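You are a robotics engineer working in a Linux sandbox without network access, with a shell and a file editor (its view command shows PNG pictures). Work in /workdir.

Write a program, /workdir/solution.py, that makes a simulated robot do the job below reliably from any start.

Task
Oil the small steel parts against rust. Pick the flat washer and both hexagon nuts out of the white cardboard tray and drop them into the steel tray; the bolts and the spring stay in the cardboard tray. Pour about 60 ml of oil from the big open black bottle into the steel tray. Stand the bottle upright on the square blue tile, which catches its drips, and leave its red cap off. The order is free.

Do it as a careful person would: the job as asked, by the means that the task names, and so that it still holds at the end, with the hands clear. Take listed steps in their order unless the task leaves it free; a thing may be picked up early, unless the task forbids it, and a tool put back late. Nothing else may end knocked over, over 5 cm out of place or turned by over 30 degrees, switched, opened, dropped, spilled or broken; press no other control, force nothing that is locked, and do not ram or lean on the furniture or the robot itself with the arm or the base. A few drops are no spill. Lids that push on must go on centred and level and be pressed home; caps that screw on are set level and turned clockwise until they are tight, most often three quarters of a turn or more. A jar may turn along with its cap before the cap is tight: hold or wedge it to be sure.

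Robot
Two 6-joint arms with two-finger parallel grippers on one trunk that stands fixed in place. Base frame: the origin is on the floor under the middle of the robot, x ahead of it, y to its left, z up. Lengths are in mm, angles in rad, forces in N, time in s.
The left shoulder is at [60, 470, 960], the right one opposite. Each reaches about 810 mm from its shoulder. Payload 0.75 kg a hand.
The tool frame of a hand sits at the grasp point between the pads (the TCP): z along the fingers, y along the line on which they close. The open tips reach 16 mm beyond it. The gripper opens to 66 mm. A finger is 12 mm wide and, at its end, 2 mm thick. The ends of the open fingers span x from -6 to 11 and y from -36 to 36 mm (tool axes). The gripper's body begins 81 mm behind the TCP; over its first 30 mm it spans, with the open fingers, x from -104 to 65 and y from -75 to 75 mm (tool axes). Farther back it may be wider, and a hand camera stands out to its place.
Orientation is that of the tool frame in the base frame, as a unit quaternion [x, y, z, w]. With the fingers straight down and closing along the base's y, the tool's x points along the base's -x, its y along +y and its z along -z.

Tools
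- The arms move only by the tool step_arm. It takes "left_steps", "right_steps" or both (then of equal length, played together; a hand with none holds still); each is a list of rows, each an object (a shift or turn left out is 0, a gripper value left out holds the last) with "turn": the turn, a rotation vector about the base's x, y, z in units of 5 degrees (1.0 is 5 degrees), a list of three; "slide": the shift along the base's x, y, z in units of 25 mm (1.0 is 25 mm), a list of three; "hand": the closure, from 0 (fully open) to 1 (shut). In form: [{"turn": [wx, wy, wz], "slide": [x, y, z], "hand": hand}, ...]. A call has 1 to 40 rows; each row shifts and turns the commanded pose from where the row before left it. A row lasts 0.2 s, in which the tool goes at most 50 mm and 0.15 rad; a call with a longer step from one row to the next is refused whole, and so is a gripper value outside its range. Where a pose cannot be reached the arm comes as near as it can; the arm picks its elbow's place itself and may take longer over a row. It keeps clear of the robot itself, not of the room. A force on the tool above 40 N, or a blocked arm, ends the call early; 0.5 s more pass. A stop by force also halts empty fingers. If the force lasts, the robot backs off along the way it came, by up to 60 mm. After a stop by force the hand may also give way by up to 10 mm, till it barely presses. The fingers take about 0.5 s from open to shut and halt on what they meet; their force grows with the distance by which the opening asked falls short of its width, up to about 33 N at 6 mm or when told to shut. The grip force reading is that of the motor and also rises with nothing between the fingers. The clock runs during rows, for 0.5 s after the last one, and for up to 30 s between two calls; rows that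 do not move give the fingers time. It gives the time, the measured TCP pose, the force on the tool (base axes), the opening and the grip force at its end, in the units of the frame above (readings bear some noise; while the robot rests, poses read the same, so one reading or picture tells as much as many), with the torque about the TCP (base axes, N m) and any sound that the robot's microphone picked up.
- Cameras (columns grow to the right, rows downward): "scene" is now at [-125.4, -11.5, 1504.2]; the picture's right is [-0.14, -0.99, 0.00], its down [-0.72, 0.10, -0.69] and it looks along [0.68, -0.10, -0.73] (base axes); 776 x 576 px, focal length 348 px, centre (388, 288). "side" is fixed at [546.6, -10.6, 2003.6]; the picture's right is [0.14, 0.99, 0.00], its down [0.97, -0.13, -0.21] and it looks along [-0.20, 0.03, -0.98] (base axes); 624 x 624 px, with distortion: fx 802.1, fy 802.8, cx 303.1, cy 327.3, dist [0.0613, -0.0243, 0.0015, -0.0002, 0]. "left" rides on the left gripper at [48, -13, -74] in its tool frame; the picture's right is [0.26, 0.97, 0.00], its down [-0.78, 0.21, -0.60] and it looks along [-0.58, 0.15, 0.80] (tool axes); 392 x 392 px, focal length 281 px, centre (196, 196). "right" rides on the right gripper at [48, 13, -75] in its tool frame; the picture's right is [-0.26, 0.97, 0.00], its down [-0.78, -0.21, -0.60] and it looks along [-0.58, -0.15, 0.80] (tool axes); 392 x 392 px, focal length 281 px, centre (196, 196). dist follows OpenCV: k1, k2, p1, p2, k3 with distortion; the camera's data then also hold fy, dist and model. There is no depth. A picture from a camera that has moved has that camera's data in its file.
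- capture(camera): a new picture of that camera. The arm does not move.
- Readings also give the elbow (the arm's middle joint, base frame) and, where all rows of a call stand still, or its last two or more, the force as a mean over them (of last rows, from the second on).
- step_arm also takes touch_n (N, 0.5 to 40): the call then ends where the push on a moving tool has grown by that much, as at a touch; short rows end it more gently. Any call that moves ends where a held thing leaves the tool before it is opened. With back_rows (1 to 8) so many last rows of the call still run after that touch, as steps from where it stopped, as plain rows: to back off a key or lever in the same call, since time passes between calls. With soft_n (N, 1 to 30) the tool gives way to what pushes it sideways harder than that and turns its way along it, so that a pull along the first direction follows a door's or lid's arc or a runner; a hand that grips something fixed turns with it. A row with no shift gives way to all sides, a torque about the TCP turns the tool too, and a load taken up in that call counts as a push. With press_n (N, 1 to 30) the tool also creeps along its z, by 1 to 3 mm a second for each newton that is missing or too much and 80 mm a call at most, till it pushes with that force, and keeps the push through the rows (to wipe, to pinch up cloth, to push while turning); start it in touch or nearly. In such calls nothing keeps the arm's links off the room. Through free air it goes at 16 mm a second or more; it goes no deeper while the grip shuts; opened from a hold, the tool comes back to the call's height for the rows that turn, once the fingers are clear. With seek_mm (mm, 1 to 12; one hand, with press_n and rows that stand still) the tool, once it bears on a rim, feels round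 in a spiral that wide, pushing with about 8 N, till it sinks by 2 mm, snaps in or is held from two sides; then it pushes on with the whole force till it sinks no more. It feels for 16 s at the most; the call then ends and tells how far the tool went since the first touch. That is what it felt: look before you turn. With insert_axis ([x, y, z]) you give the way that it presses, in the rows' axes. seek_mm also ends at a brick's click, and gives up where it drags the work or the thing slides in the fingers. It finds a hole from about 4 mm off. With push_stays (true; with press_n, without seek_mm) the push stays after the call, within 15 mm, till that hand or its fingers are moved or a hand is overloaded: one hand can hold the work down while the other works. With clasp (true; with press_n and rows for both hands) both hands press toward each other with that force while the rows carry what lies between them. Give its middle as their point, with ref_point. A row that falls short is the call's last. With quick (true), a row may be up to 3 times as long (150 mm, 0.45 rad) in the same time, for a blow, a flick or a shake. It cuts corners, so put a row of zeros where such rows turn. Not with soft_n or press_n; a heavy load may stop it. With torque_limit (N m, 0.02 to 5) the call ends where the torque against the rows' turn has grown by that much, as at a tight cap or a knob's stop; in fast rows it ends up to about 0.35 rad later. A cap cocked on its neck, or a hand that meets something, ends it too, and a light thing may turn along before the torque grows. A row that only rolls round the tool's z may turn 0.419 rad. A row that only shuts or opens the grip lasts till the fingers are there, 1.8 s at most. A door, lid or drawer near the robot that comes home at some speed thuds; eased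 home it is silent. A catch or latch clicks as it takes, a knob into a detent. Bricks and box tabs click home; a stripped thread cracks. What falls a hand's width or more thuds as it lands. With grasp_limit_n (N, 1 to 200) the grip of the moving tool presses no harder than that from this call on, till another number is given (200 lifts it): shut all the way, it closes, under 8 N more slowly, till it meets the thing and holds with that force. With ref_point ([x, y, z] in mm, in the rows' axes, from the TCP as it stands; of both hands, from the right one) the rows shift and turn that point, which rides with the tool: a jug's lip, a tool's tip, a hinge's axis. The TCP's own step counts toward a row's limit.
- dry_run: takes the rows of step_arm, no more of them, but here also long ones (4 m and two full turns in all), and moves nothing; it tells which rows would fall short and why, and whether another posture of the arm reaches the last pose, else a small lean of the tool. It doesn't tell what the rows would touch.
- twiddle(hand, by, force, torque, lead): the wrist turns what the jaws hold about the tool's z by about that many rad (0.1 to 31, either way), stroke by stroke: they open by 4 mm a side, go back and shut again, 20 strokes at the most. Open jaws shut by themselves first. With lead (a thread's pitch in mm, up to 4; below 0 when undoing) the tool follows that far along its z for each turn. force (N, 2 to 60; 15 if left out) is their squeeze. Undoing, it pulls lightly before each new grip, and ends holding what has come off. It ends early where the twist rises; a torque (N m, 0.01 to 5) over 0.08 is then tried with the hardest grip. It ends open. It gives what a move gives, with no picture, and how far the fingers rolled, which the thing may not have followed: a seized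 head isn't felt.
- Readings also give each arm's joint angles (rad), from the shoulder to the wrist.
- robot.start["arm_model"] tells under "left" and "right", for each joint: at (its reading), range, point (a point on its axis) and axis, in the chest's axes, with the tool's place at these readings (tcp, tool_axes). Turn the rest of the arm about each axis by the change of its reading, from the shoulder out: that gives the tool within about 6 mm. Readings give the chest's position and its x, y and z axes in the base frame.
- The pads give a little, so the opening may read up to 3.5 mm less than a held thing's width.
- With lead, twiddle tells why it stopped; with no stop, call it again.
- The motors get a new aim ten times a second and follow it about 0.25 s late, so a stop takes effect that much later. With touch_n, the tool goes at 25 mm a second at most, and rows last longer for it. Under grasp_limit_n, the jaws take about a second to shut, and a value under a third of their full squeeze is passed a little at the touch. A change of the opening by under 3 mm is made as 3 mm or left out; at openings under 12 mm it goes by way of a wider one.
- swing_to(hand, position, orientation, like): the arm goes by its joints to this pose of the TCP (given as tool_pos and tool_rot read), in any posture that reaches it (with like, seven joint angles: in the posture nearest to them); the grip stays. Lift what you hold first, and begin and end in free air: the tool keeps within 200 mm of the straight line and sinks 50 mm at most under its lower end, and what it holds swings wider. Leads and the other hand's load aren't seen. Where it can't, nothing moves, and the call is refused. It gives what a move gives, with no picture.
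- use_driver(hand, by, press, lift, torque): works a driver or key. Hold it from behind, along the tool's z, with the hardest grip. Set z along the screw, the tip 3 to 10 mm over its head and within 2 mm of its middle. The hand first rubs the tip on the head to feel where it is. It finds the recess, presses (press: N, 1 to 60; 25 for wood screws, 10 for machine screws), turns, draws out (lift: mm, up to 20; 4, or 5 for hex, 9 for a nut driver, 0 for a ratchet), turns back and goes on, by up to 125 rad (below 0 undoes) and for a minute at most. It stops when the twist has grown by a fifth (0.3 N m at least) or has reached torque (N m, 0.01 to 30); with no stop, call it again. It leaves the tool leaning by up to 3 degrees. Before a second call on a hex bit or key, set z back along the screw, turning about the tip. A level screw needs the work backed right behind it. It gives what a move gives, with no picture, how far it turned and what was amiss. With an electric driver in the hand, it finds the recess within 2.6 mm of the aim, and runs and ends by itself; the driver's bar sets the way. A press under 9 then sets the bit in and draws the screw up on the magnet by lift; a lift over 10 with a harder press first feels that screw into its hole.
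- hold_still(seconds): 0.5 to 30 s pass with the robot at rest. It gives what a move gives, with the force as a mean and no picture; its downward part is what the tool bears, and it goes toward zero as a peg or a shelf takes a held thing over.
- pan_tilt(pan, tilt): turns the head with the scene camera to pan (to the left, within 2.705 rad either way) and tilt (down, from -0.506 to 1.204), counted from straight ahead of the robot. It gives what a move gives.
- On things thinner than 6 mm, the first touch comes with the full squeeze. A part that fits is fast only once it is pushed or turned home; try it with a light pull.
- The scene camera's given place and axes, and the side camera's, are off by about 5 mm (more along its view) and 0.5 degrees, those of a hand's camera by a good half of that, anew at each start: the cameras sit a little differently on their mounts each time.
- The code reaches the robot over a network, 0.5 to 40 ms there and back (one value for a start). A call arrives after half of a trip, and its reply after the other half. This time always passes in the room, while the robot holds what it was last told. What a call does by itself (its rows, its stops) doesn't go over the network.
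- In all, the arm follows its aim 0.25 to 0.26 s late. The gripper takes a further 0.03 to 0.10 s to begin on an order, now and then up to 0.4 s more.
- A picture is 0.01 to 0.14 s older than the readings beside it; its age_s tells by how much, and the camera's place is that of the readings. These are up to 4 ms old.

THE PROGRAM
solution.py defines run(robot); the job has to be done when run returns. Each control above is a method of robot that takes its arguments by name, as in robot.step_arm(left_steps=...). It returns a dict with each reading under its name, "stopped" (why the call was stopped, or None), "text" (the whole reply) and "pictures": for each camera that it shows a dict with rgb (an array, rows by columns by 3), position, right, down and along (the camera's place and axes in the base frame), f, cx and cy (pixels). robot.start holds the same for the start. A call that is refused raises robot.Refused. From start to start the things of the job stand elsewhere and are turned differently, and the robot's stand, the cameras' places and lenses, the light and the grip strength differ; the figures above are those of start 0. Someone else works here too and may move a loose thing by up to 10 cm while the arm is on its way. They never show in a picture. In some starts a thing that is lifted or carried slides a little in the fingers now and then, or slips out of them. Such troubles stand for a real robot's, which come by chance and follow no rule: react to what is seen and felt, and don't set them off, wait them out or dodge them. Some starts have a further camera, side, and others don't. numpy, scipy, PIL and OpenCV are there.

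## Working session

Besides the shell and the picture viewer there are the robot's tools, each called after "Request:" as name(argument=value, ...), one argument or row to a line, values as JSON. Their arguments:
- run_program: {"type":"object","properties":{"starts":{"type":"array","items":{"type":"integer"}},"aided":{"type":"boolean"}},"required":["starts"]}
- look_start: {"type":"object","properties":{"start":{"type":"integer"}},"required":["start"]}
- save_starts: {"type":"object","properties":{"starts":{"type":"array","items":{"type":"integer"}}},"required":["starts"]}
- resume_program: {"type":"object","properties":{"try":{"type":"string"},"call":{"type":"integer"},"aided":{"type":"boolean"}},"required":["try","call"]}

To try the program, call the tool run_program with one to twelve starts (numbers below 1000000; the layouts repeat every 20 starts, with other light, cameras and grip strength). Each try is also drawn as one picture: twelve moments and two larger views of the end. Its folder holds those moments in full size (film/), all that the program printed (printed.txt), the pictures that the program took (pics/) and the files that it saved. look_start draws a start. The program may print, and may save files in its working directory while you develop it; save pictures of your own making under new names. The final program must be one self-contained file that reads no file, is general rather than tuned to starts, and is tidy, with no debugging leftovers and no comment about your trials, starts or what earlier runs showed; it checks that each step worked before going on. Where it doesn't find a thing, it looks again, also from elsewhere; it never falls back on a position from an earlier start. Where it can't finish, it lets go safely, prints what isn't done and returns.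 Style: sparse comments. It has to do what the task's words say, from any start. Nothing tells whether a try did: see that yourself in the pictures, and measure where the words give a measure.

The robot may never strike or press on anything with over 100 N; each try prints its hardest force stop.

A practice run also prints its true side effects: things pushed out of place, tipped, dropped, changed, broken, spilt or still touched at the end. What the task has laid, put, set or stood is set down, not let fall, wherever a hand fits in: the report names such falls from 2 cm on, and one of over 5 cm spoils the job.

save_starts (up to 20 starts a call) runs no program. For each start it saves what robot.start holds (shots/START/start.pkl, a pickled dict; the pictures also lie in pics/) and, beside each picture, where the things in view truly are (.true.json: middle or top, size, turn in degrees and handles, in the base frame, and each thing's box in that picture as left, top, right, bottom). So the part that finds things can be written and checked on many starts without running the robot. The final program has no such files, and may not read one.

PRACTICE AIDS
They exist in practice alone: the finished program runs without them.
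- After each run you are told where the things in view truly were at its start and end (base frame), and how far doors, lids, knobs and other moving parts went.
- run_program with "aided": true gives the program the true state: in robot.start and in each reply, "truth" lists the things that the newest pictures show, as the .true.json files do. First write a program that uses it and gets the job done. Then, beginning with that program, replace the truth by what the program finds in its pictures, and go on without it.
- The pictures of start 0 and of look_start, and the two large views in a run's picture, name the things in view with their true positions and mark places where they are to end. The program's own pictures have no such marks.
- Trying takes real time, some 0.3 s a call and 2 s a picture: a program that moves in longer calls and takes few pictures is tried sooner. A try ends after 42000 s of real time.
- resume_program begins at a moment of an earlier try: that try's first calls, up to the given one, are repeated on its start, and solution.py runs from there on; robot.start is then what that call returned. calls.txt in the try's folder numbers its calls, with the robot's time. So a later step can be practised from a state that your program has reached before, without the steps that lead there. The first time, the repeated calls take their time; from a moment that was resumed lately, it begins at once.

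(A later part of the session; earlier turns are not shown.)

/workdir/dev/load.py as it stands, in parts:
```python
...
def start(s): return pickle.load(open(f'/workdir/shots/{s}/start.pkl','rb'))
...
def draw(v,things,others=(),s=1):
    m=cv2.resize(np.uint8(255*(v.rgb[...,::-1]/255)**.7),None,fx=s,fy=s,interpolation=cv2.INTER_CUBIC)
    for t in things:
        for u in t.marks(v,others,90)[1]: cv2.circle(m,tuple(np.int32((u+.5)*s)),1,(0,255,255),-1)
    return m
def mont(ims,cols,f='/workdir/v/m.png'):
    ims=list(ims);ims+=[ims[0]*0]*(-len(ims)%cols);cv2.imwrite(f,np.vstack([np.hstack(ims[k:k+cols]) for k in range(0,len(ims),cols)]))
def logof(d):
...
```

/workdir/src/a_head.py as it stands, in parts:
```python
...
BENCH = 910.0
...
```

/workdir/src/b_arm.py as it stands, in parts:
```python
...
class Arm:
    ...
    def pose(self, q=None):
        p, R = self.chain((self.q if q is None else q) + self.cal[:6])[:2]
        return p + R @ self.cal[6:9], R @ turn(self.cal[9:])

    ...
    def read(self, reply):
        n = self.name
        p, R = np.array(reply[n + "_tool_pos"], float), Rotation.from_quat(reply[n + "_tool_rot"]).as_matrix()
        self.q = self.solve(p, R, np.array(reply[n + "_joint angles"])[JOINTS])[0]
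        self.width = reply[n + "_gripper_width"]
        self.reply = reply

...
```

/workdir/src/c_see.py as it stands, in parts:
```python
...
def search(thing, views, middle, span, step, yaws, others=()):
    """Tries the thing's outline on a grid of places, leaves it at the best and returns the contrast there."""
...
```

View /workdir/v/m.png

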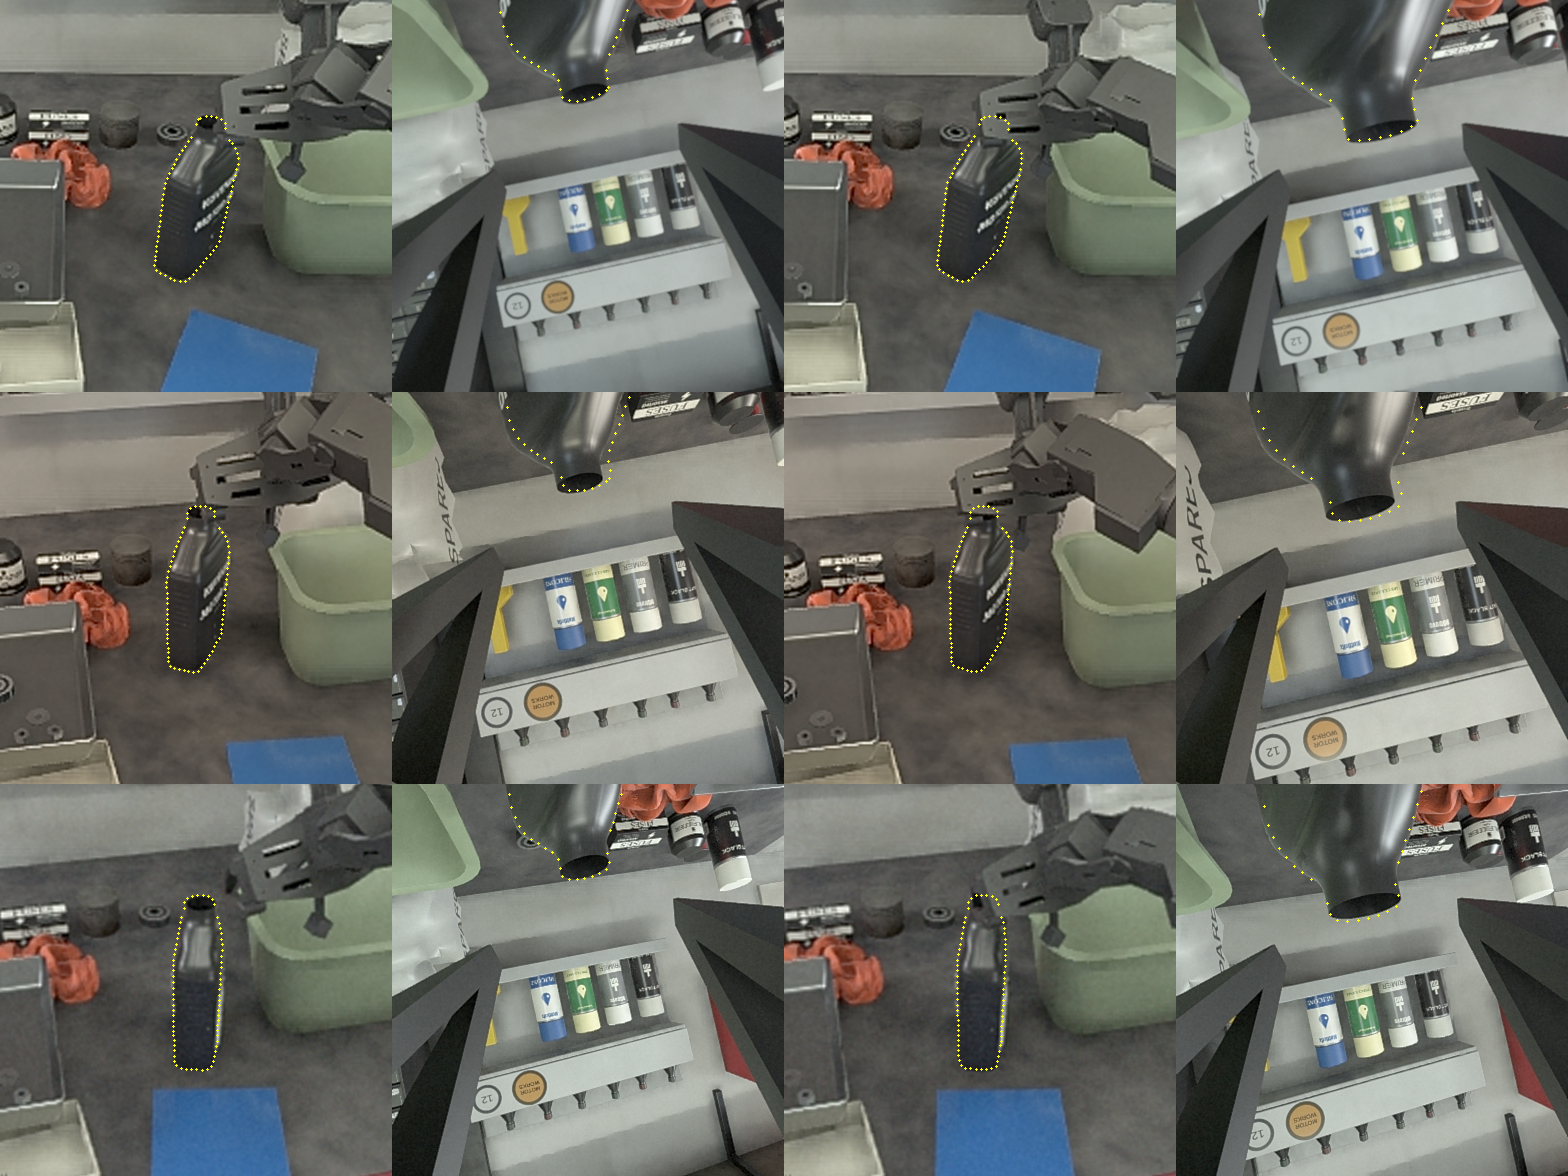

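```bash
cd /workdir && grep -n -E "^(moved|TRUE|grip|pre|STOP|TROUBLE|carry)" runs/018_start9/out.txt | cut -c1-200 | tail -n 48; cat runs/018_start9/printed.txt | head; tail -30 runs/018_start9/calls.txt | cut -c1-200
```

```text
59:moved? blue tile 0.359 0.358 [0. 0.] 0.3 [-0.3  0.5]
60:TRUE sighted bottle-tile [186.  92. 107.] yaw 168.0 tilt 0 | est [186.3  95.1] 170.2
61:moved? oil bottle 0.337 0.337 [1.4 0. ] 1.3 [0.8 0.2]
62:pre      t=217.9 r p=[ 411.6 -108.7 1192.2] err=[ 0.4  0.2 -3.5] [-0.2  0.2 -0.3] F=[11.6 12.9  9.7] S=11.6 w=65.9 q=[0.89, -0.01, 1.4, -0.34, 0.94, 0.52] 
63:moved? oil bottle 0.292 0.29 [-0.6  0.6] 0.3 [-1.2  0.2]
64:pre      t=222.4 r p=[ 460.5  -80.7 1150.7] err=[-2.1  0.3  0.1] [0.4 0.2 0.4] F=[-11.9 -10.1  -6.4] S=-11.0 w=65.9 q=[0.82, 0.15, 1.34, -0.3, 0.81, 0.49] 
65:moved? oil bottle 0.274 0.274 [0.8 0.6] 1.8 [0.6 0.6]
72:grip     t=232.1 r p=[ 500.   -61.6 1124.8] err=[1.6 0.8 4.3] [ 0.5 -0.6 -0.1] F=[-8.6 -8.9 -2.8] S=-5.6 w=33.3 q=[0.79, 0.29, 1.23, -0.3, 0.76, 0.48] 
73:carry    t=233.4 r p=[ 501.2  -60.4 1142.9] err=[ 1.3  1.1 -7.9] [-0.6  1.  -0.2] F=[-14.9 -15.2 -13.7] S=-16.9 w=33.3 q=[0.79, 0.32, 1.13, -0.26, 0.85, 0.43] 
74:carry    t=234.6 r p=[ 469.7  -60.3 1147.3] err=[-0.2  1.2 -3.5] [-0.5 -0.3  0.4] F=[16.9 18.1  5. ] S=9.4 w=33.3 q=[0.85, 0.23, 1.25, -0.34, 0.82, 0.51] 
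75:carry    t=237.5 r p=[ 383.7 -141.3 1154.7] err=[ 0.2 -3.8  4. ] [ 0.4 -0.1 -0. ] F=[11.5 11.1  1. ] S=6.2 w=33.3 q=[0.9, -0.17, 1.72, -0.42, 0.78, 0.64] 
76:carry    t=242.2 r p=[ 314.2 -158.2 1148.3] err=[-0.3 -0.6 -2.5] [-1.1  0.  -0.1] F=[-2.7  0.8 -1.6] S=-1.4 w=33.3 q=[0.59, -0.32, 1.88, 0.77, 0.9, -0.93] 
77:carry    t=243.0 r p=[ 314.8 -158.  1151. ] err=[ 0.3 -0.4  0.2] [-0.3 -0.1 -0. ] F=[10.6  5.9  2.2] S=4.2 w=33.3 q=[0.59, -0.33, 1.88, 0.79, 0.9, -0.94] 
78:moved? blue tile 0.37 0.37 [-1.4  0. ] -0.5 [-1.5  0.1]
94:moved? oil bottle 0.211 0.211 [-1.4 -3.5] 5.6 [-1.1 -3.5]
95:moved? blue tile 0.306 0.306 [ 0.8 -0.8] 0.0 [ 0.7 -0.8]
96:TRUE sighted bottle-tile [ -2.   0. 115.] yaw 40.0 tilt 0 | est [-1.7  0.8] 41.6
97:moved? oil bottle 0.341 0.343 [0. 0.] -2.3 [-0.3  0.2]
98:pre      t=284.8 r p=[ 234.4 -224.5 1104.7] err=[-0.8  0.5  1.5] [ 0.4 -0.4  0.6] F=[3.9 8.1 7. ] S=8.6 w=65.9 q=[1.13, -0.73, 2.3, -0.41, 0.76, 0.62] 
99:moved? oil bottle 0.26 0.263 [0.  0.6] 1.8 [-0.2  0.5]
112:grip     t=300.6 r p=[ 310.3 -157.7 1028.5] err=[1.  0.8 0.5] [ 0.2 -0.1 -0.3] F=[-3.9 -5.1  2.1] S=-2.7 w=55.1 q=[0.95, -0.31, 2.28, -0.59, 0.35, 0.8] 
113:TRUE held bottle-tile [ -1.   0. 116.] yaw 40.0 tilt 0 | est [-2.2  0.9] 41.6
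114:carry    t=301.8 r p=[ 308.4 -158.9 1051.1] err=[-1.8 -1.1 -7.4] [-0.7  0.5  0.1] F=[  3.5   2.5 -14.4] S=-11.5 w=55.1 q=[0.95, -0.35, 2.22, -0.43, 0.43, 0.63] 
115:carry    t=304.1 r p=[ 312.  -158.  1127.8] err=[-0.3  0.4  3.3] [ 0.6  0.1 -0.2] F=[  1.6  -1.4 -12.6] S=-11.7 w=51.1 q=[1.0, -0.37, 1.99, -0.41, 0.71, 0.64] 
116:carry    t=306.1 r p=[ 355.7 -122.6 1124.8] err=[ 0.9  0.1 -1.8] [-0.2  0.1 -0.4] F=[ -5.1 -10.3  -7.8] S=-11.9 w=51.1 q=[1.02, -0.16, 1.82, -0.62, 0.77, 0.53] 
117:carry    t=308.1 r p=[ 397.7  -80.6 1117.1] err=[-0.1  1.4 -1.9] [ 0.2  0.3 -0.1] F=[ -6.6 -13.4 -10.3] S=-15.1 w=51.1 q=[1.03, 0.04, 1.66, -0.83, 0.79, 0.45] 
118:carry    t=309.9 r p=[ 430.  -41. 1104.] err=[-1.3  2.1 -1.8] [0.2 0.4 0. ] F=[ -7.3 -14.8  -6.8] S=-11.9 w=51.1 q=[1.04, 0.23, 1.51, -1.04, 0.81, 0.41] 
119:carry    t=311.4 r p=[ 458.6   -4.8 1089.6] err=[ 1.2  0.5 -0.4] [ 0.   0.1 -0.1] F=[ -7.7 -16.2  -6. ] S=-11.4 w=51.1 q=[1.05, 0.4, 1.37, -1.22, 0.83, 0.37] 
120:carry    t=312.5 r p=[ 471.8   22.2 1082.6] err=[-1.1  0.1 -2.3] [ 0.1 -0.1  0.3] F=[ -8.4 -18.5  -6. ] S=-11.5 w=51.1 q=[1.05, 0.52, 1.26, -1.33, 0.83, 0.33] 
121:TRUE tipped bottle-tile [206. 140. 143.] yaw 48.0 tilt 67 | est [-2.2  0.9] 41.6
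122:carry    t=313.7 r p=[ 454.1  -13.5 1088.3] err=[ 0.9 -1.6 -4.6] [-0.6  0.4 -0.1] F=[11.1 19.5 -4. ] S=3.7 w=51.1 q=[1.04, 0.37, 1.41, -1.19, 0.82, 0.38] 
124:carry    t=324.6 r p=[ 397.   -54.3 1163.2] err=[-0.4  1.   3.2] [ 0.6 -0.   0.1] F=[ 9.6 16.6 -1.9] S=3.8 w=50.7 q=[1.13, 0.12, 1.54, -1.14, 0.93, 0.27] 
125:carry    t=326.9 r p=[ 417.1 -153.  1168.3] err=[-5.3  2.3  8.3] [-0.1 -1.1  1. ] F=[ 5.  16.   2.1] S=6.0 w=50.3 q=[0.94, -0.14, 1.84, -1.16, 0.73, 0.24] 
126:carry    t=329.5 r p=[ 443.5 -134.2 1153.8] err=[ 4.1 -5.  -5.2] [ 0.   0.8 -0.9] F=[ 1.4 -1.4  2.8] S=2.5 w=50.3 q=[0.95, 0.01, 1.87, -1.65, 0.83, 0.37] 
127:carry    t=331.2 r p=[ 434.6 -124.1 1184. ] err=[-0.6  1.4  0.1] [-0.2 -0.3  0.1] F=[ 1.2 -1.1  1.2] S=0.8 w=50.3 q=[0.98, 0.02, 1.88, -1.87, 0.91, 0.31] 
128:carry    t=332.9 r p=[ 425.  -117.2 1217.3] err=[-1.1  0.4  2.1] [-0.1 -0.4  0.3] F=[  2.    1.6 -10.1] S=-10.2 w=50.3 q=[0.99, 0.01, 1.87, -2.05, 0.96, 0.2] 
129:carry    t=334.5 r p=[ 413.5 -107.1 1235.2] err=[-1.3  0.6 -0.1] [ 0.1 -0.2  0.4] F=[2.5 1.  4. ] S=3.5 w=50.3 q=[0.99, 0.02, 1.88, -2.21, 1.0, 0.12] 
130:carry    t=383.2 r p=[ 436.6 -127.6 1188.1] err=[ 1.4 -2.1  4.2] [ 0.4 -0.3 -0.5] F=[ 3.1  6.9 -7.1] S=-5.3 w=50.3 q=[0.98, 0.01, 1.87, -1.86, 0.91, 0.3] 
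131:carry    t=386.8 r p=[ 422.1 -156.1 1167.4] err=[-0.3 -0.7  7.3] [-1.  -1.   0.4] F=[-0.3  2.3 -7.1] S=-7.1 w=50.0 q=[0.93, -0.13, 1.84, -1.15, 0.73, 0.22] 
132:carry    t=388.9 r p=[ 378.1 -216.3 1179.2] err=[ 0.7 -0.4 -4.9] [ 0.5  0.7 -0.4] F=[ 6.7 11.1  5.3] S=8.4 w=47.7 q=[0.87, -0.37, 1.9, -0.67, 0.79, 0.09] 
133:carry    t=392.0 r p=[ 397.3  -81.1 1118.2] err=[-0.5  0.9 -0.8] [-0.2 -0.1 -0.1] F=[ -6.6 -12.9  -5.6] S=-10.9 w=47.7 q=[1.03, 0.04, 1.66, -0.84, 0.8, 0.45] 
134:carry    t=393.9 r p=[ 356.7 -123.1 1125. ] err=[ 1.9 -0.4 -1.6] [ 0.1  0.3 -0. ] F=[ 7.3 13.5  3. ] S=7.4 w=47.7 q=[1.01, -0.17, 1.82, -0.6, 0.76, 0.52] 
135:carry    t=395.9 r p=[ 311.  -160.4 1124.5] err=[-1.2 -2.1  0. ] [ 0.1 -0.1  0.1] F=[ 5.8 11.4  4.1] S=7.1 w=47.7 q=[1.0, -0.38, 2.01, -0.41, 0.7, 0.63] 
136:STOP     t=397.8 r p=[ 314.7 -155.  1106.9] err=[0. 0. 0.] [0. 0. 0.] F=[-3.  -2.4 -2.7] S=-3.8 w=48.1 q=[1.0, -0.39, 2.13, -0.59, 0.51, 0.8] stopped in row 7 (right hand): the force on the tool p
137:STOP     t=399.1 r p=[ 314.2 -154.3 1106.7] err=[0. 0. 0.] [0. 0. 0.] F=[-0.6 -2.1 -3.7] S=-3.5 w=48.1 q=[1.0, -0.39, 2.14, -0.62, 0.51, 0.83] stopped in row 4 (right hand): the force on the tool 
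138:STOP     t=400.4 r p=[ 314.  -154.7 1106.1] err=[0. 0. 0.] [0. 0. 0.] F=[-1.1 -2.2 -4.3] S=-4.1 w=48.5 q=[1.0, -0.39, 2.14, -0.63, 0.5, 0.85] stopped in row 4 (right hand): the force on the tool p
139:STOP     t=401.6 r p=[ 314.6 -154.4 1106.2] err=[0. 0. 0.] [0. 0. 0.] F=[-0.4 -3.6 -3.7] S=-3.9 w=48.5 q=[1.0, -0.39, 2.15, -0.65, 0.49, 0.87] stopped in row 3 (right hand): the force on the tool 
140:TROUBLE the right arm was stopped: stopped in row 3 (right hand): the force on the tool passed its limit at 43 N (the readings are from after the stop); the commanded pose is now the measured one
TROUBLE the right arm was stopped: stopped in row 3 (right hand): the force on the tool passed its limit at 43 N (the readings are from after the stop); the commanded pose is now the measured one
201 301.8 s step_arm
202 304.1 s step_arm
203 306.1 s step_arm
204 308.1 s step_arm
205 309.9 s step_arm
206 311.4 s step_arm
207 312.5 s step_arm
208 312.5 s capture
209 312.6 s capture
210 313.7 s step_arm
211 322.2 s hold_still
212 322.2 s capture
213 324.6 s step_arm
214 326.9 s step_arm
215 329.5 s step_arm
216 331.2 s step_arm
217 332.9 s step_arm
218 334.5 s step_arm
219 365.0 s hold_still
220 380.5 s hold_still
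221 383.2 s step_arm
222 386.8 s step_arm
223 388.9 s step_arm
224 392.0 s step_arm
225 393.9 s step_arm
226 395.9 s step_arm
227 397.8 s step_arm
228 399.1 s step_arm
229 400.4 s step_arm
230 401.6 s step_arm
```

View /workdir/runs/018_start9/film.png

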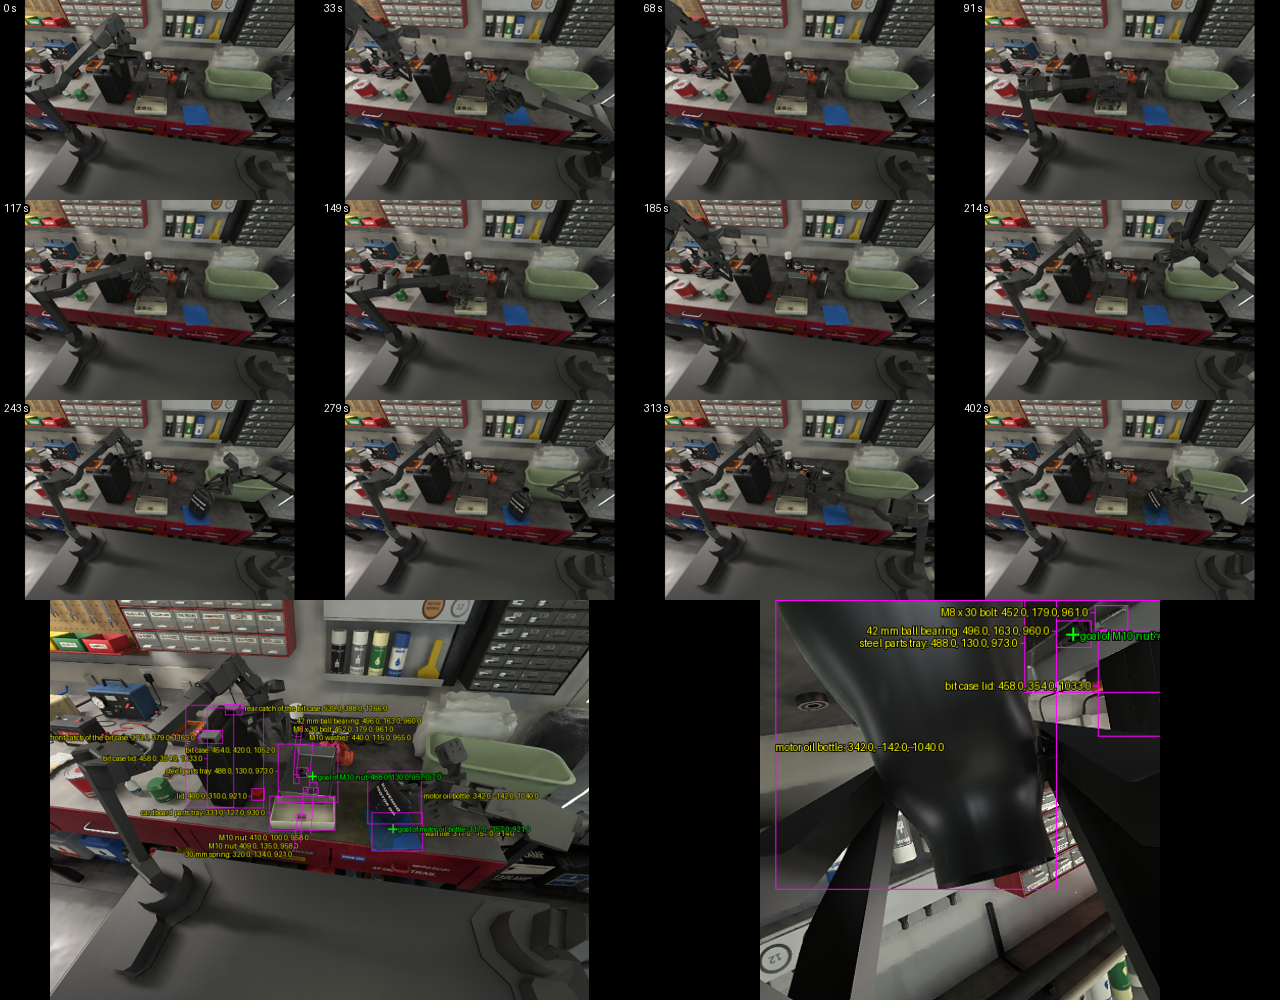

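```bash
cd /workdir && cat > dev/w2.py <<'EOF'
exec(open('/workdir/dev/load.py').read())
ims=[]
for d in('018_start9','018_start12','018_start1','018_start4'):
    A,T,V,L=logof(d)
    ts=[float(l.split('t=')[1].split()[0]) for l in open(f'/workdir/runs/{d}/out.txt') if l.startswith('grip') and ' r ' in l][:2]
    for t in ts:
        v=[v for v in V if abs(v.clock-t)<0.06 and v.cam=='right'][-1]
        for th,p in zip(T,v.places): th.place[:]=p
        T[3].foot=BENCH+8*(t==ts[1])
        ims.append(draw(v,[T[3]],T,1))
mont(ims,4)
EOF
python3 dev/w2.py; grep -H "TRUE tipped" runs/01[78]*/out.txt; for f in runs/01[78]*/out.txt; do echo $f $(grep -E "^(carry|grip.* r )" $f | sed 's/.* w=\([0-9.]*\).*/\1/' | uniq | tr '\n' ' '); done
```

```text
runs/017_start0/out.txt:TRUE tipped bottle-tile [183. 162. 181.] yaw 45.0 tilt 63 | est [-0.7  0.2] 37.0
runs/017_start14/out.txt:TRUE tipped bottle-tile [155. 252. 168.] yaw 45.0 tilt 63 | est [-4.5 -0.5] 17.0
runs/017_start3/out.txt:TRUE tipped bottle-tile [157. 189. 169.] yaw 45.0 tilt 64 | est [-1.4  6.4] 23.6
runs/017_start7/out.txt:TRUE tipped bottle-tile [176. 138. 168.] yaw 45.0 tilt 64 | est [-1.9  3.4] 26.5
runs/018_start1/out.txt:TRUE tipped bottle-tile [145. 136. 170.] yaw 47.0 tilt 68 | est [-2.4  1. ] 39.0
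runs/018_start11/out.txt:TRUE tipped bottle-tile [150. 149. 172.] yaw 46.0 tilt 68 | est [ 1.7 -5.5] 27.8
runs/018_start12/out.txt:TRUE tipped bottle-tile [176. 181. 159.] yaw 45.0 tilt 69 | est [2.3 8.2] 26.1
runs/018_start4/out.txt:TRUE tipped bottle-tile [150. 185. 170.] yaw 48.0 tilt 68 | est [-0.6  4.7] 34.1
runs/018_start9/out.txt:TRUE tipped bottle-tile [206. 140. 143.] yaw 48.0 tilt 67 | est [-2.2  0.9] 41.6
runs/017_start0/out.txt 35.4 33.6 55.4
runs/017_start14/out.txt 31.3 55.1 55.3 55.1
runs/017_start3/out.txt 32.6 31.7 55.4
runs/017_start7/out.txt 37.1 33.2 55.4 55.3
runs/018_start0/out.txt
runs/018_start1/out.txt 32.2 31.6 55.8 56.0 55.8 55.6
runs/018_start11/out.txt 32.8 55.4 55.0
runs/018_start12/out.txt 37.7 37.4 37.2 32.6 55.4 56.0 55.9 55.7 56.0 55.9 37.9 37.1 38.6 37.9
runs/018_start16/out.txt
runs/018_start19/out.txt 32.8 33.1 31.7 31.3 30.6
runs/018_start4/out.txt 37.5 32.6 55.4 55.3 55.4
runs/018_start9/out.txt 33.3 55.1 51.1 50.7 50.3 50.0 47.7
```

View /workdir/v/m.png

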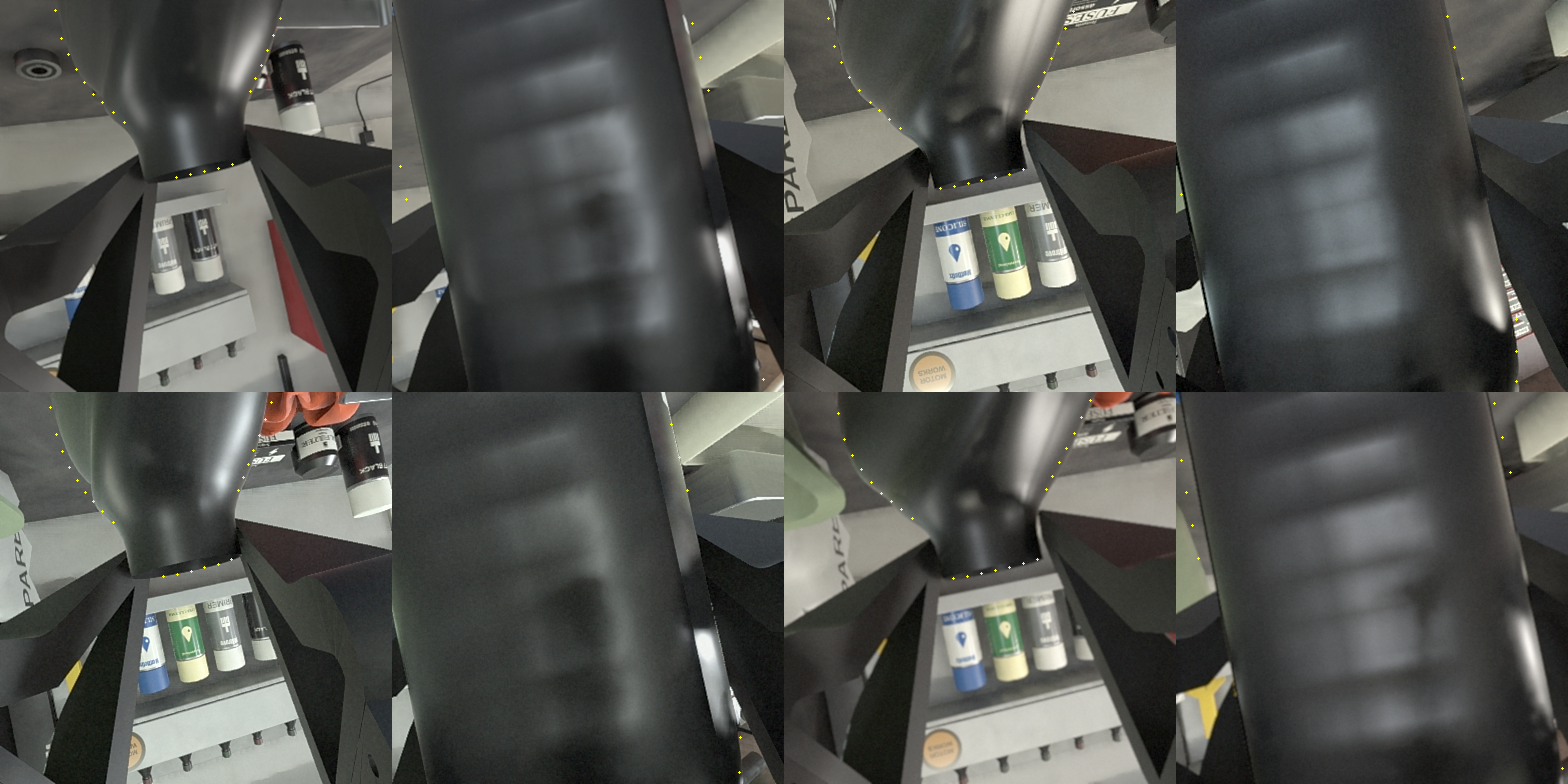

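```bash
cd /workdir && cat > dev/w3.py <<'EOF'
exec(open('/workdir/dev/load.py').read())
import re
for d in('018_start9','018_start12','018_start1','018_start4','018_start11'):
    A,T,V,L=logof(d);r=A['right']
    txt=open(f'/workdir/runs/{d}/out.txt').read()
    for tag,vt in(('held',None),('tipped','pour')):
        m=re.search(r'TRUE %s bottle-tile \[(.*?)\] yaw (\S+) tilt (\S+)'%tag,txt);c=np.array(m.group(1).split(),float)+np.r_[T[0].place[:2],914]
        if vt: v=[v for v in V if v.tag==vt][0]
        else:
            t=[float(l.split('t=')[1].split()[0]) for l in txt.splitlines() if l.startswith('grip') and ' r ' in l][1];v=[v for v in V if abs(v.clock-t)<.06][-1]
        p,R=r.pose(v.qs[1]);print(d,tag,'centre in tool',R.T@(c-p),m.group(2),m.group(3))
    if d.endswith('t9'):
        p,R=r.pose(np.array(L['arms']['right']['q']));print('end',R.T@(np.array([342,-142,1040])-p))
EOF
python3 dev/w3.py; ls runs/018_start9/pics | tail -8; python3 - <<'EOF'
import pickle
s=pickle.load(open('/workdir/shots/9/start.pkl','rb'));print([k for k in s]);print(s['text'][:1500])
EOF
```

```text
018_start9 held centre in tool [-3.04 -1.4   1.54] 40.0 0
018_start9 tipped centre in tool [52.58  0.35 42.18] 48.0 67
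end [42.9  -7.98 58.16]
018_start12 held centre in tool [-1.42  0.56 -0.56] 27.0 0
018_start12 tipped centre in tool [23.06  0.27 15.69] 45.0 69
018_start1 held centre in tool [-1.88 -0.19  0.77] 39.0 0
018_start1 tipped centre in tool [-1.15 -0.24  0.49] 47.0 68
018_start4 held centre in tool [-1.55  0.32 -1.46] 33.0 0
018_start4 tipped centre in tool [-2.11  0.53 -0.18] 48.0 68
018_start11 held centre in tool [-1.27 -2.24 -0.87] 28.0 1
018_start11 tipped centre in tool [ 1.86 -2.48  2.88] 46.0 68
226_scene.json
226_scene.png
234_scene.json
234_scene.png
235_left.json
235_left.png
238_left.json
238_left.png
['stopped', 'text', 'clock', 'left_tool_pos', 'left_tool_rot', 'left_force', 'left_torque', 'left_gripper_width', 'left_finger_force', 'left_joint angles', 'left_elbow', 'right_tool_pos', 'right_tool_rot', 'right_force', 'right_torque', 'right_gripper_width', 'right_finger_force', 'right_joint angles', 'right_elbow', 'chest position', 'chest axes', 'head pan, tilt', 'pictures', 'arm_model']
clock: 0.0
left_tool_pos: [282.9, 213.2, 1201.6]
left_tool_rot: [0.0, 1.0, 0.004, -0.004]
left_force: [1.2, -0.3, 0.7]
left_torque: [0.05, 0.02, -0.03]
left_gripper_width: 65.9
left_finger_force: 0.0
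left_joint angles: [0.855, 0.07, 0.0, 0.991, 0.002, 2.091, 0.855]
left_elbow: [112.8, 409.1, 1255.0]
right_tool_pos: [300.4, -470.1, 1157.5]
right_tool_rot: [-0.001, 1.0, 0.001, -0.004]
right_force: [-0.6, -0.7, 0.6]
right_torque: [0.0, -0.08, 0.01]
right_gripper_width: 65.9
right_finger_force: 0.0
right_joint angles: [-0.002, -0.335, 0.0, 1.587, 0.002, 1.901, -0.003]
right_elbow: [16.9, -470.0, 1262.8]
chest position: [0.1, -0.1, 960.0]
chest axes: [[1.0, 0.0, 0.0], [0.0, 1.0, 0.0], [0.0, 0.0, 1.0]]
head pan, tilt: [0.145, 0.826]
```

```bash
cd /workdir && cat > dev/w4.py <<'EOF'
exec(open('/workdir/dev/load.py').read())
ims=[]
for d in('018_start9','018_start12','018_start1','018_start4'):
    A,T,V,L=logof(d)
    fs=sorted(glob.glob(f'/workdir/runs/{d}/pics/*.png'))
    calls={int(l.split()[0]):float(l.split()[1]) for l in open(f'/workdir/runs/{d}/calls.txt') if l[0].isdigit()}
    vp=[v for v in V if v.tag=='pour'][0]
    print(d,vp.clock,[ (os.path.basename(f)) for f in fs[-22:]])
EOF
python3 dev/w4.py; head -c 600 runs/018_start9/pics/234_scene.json
```

```text
018_start9 312.5 ['155_scene.png', '157_scene.png', '159_scene.png', '160_right.png', '162_scene.png', '163_right.png', '170_right.png', '172_right.png', '179_scene.png', '199_right.png', '202_right.png', '203_scene.png', '204_scene.png', '206_scene.png', '208_scene.png', '209_right.png', '222_right.png', '225_right.png', '226_scene.png', '234_scene.png', '235_left.png', '238_left.png']
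018_start12 416.4 ['375_scene.png', '376_right.png', '378_scene.png', '379_right.png', '386_right.png', '388_right.png', '392_right.png', '394_right.png', '395_scene.png', '396_scene.png', '398_scene.png', '400_scene.png', '401_right.png', '403_scene.png', '404_right.png', '411_right.png', '413_right.png', '417_scene.png', '435_right.png', '437_right.png', '438_scene.png', '439_scene.png']
018_start1 325.2 ['170_right.png', '180_right.png', '183_right.png', '189_scene.png', '206_right.png', '208_right.png', '209_scene.png', '210_scene.png', '212_scene.png', '214_scene.png', '215_right.png', '228_right.png', '231_right.png', '232_scene.png', '240_scene.png', '241_left.png', '244_left.png', '263_scene.png', '286_right.png', '288_right.png', '289_scene.png', '290_scene.png']
018_start4 322.8 ['172_right.png', '180_right.png', '182_right.png', '189_scene.png', '202_right.png', '204_right.png', '205_scene.png', '206_scene.png', '208_scene.png', '210_scene.png', '211_right.png', '223_right.png', '225_right.png', '226_scene.png', '234_scene.png', '235_left.png', '238_left.png', '257_scene.png', '269_right.png', '271_right.png', '272_scene.png', '273_scene.png']
{"position": [-125.9, 11.8, 1503.3], "right": [0.1443, -0.9895, 0.0], "down": [-0.7271, -0.106, -0.6783], "along": [0.6712, 0.0979, -0.7347], "f": 320.4, "cx": 388.0, "cy": 288.0, "age_s": 0.029}
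```

```bash
cd /workdir && cat > dev/w4.py <<'EOF'
exec(open('/workdir/dev/load.py').read())
ims=[]
for d,fs in(('018_start9',('226_scene','234_scene','235_left')),('018_start1',('232_scene','240_scene','241_left','263_scene')),('018_start4',('226_scene','234_scene','235_left','257_scene'))):
    row=[]
    for f in fs:
        m=cv2.imread(f'/workdir/runs/{d}/pics/{f}.png')
        if 'scene' in f:
            j=json.load(open(f'/workdir/runs/{d}/pics/{f}.json'));q=np.array([j['right'],j['down'],j['along']])@(np.array([400,-100,1040])-j['position']);u=np.int32(q[:2]/q[2]*j['f']+[j['cx'],j['cy']])
            m=cv2.resize(m[u[1]-115:u[1]+115,u[0]-115:u[0]+115],(460,460),interpolation=cv2.INTER_CUBIC)
        else: m=cv2.resize(m,(460,460))
        row.append(m)
    ims+=row+[row[0]*0]*(4-len(row))
mont(ims,4)
EOF
python3 dev/w4.py
```

```text
(no output)
```

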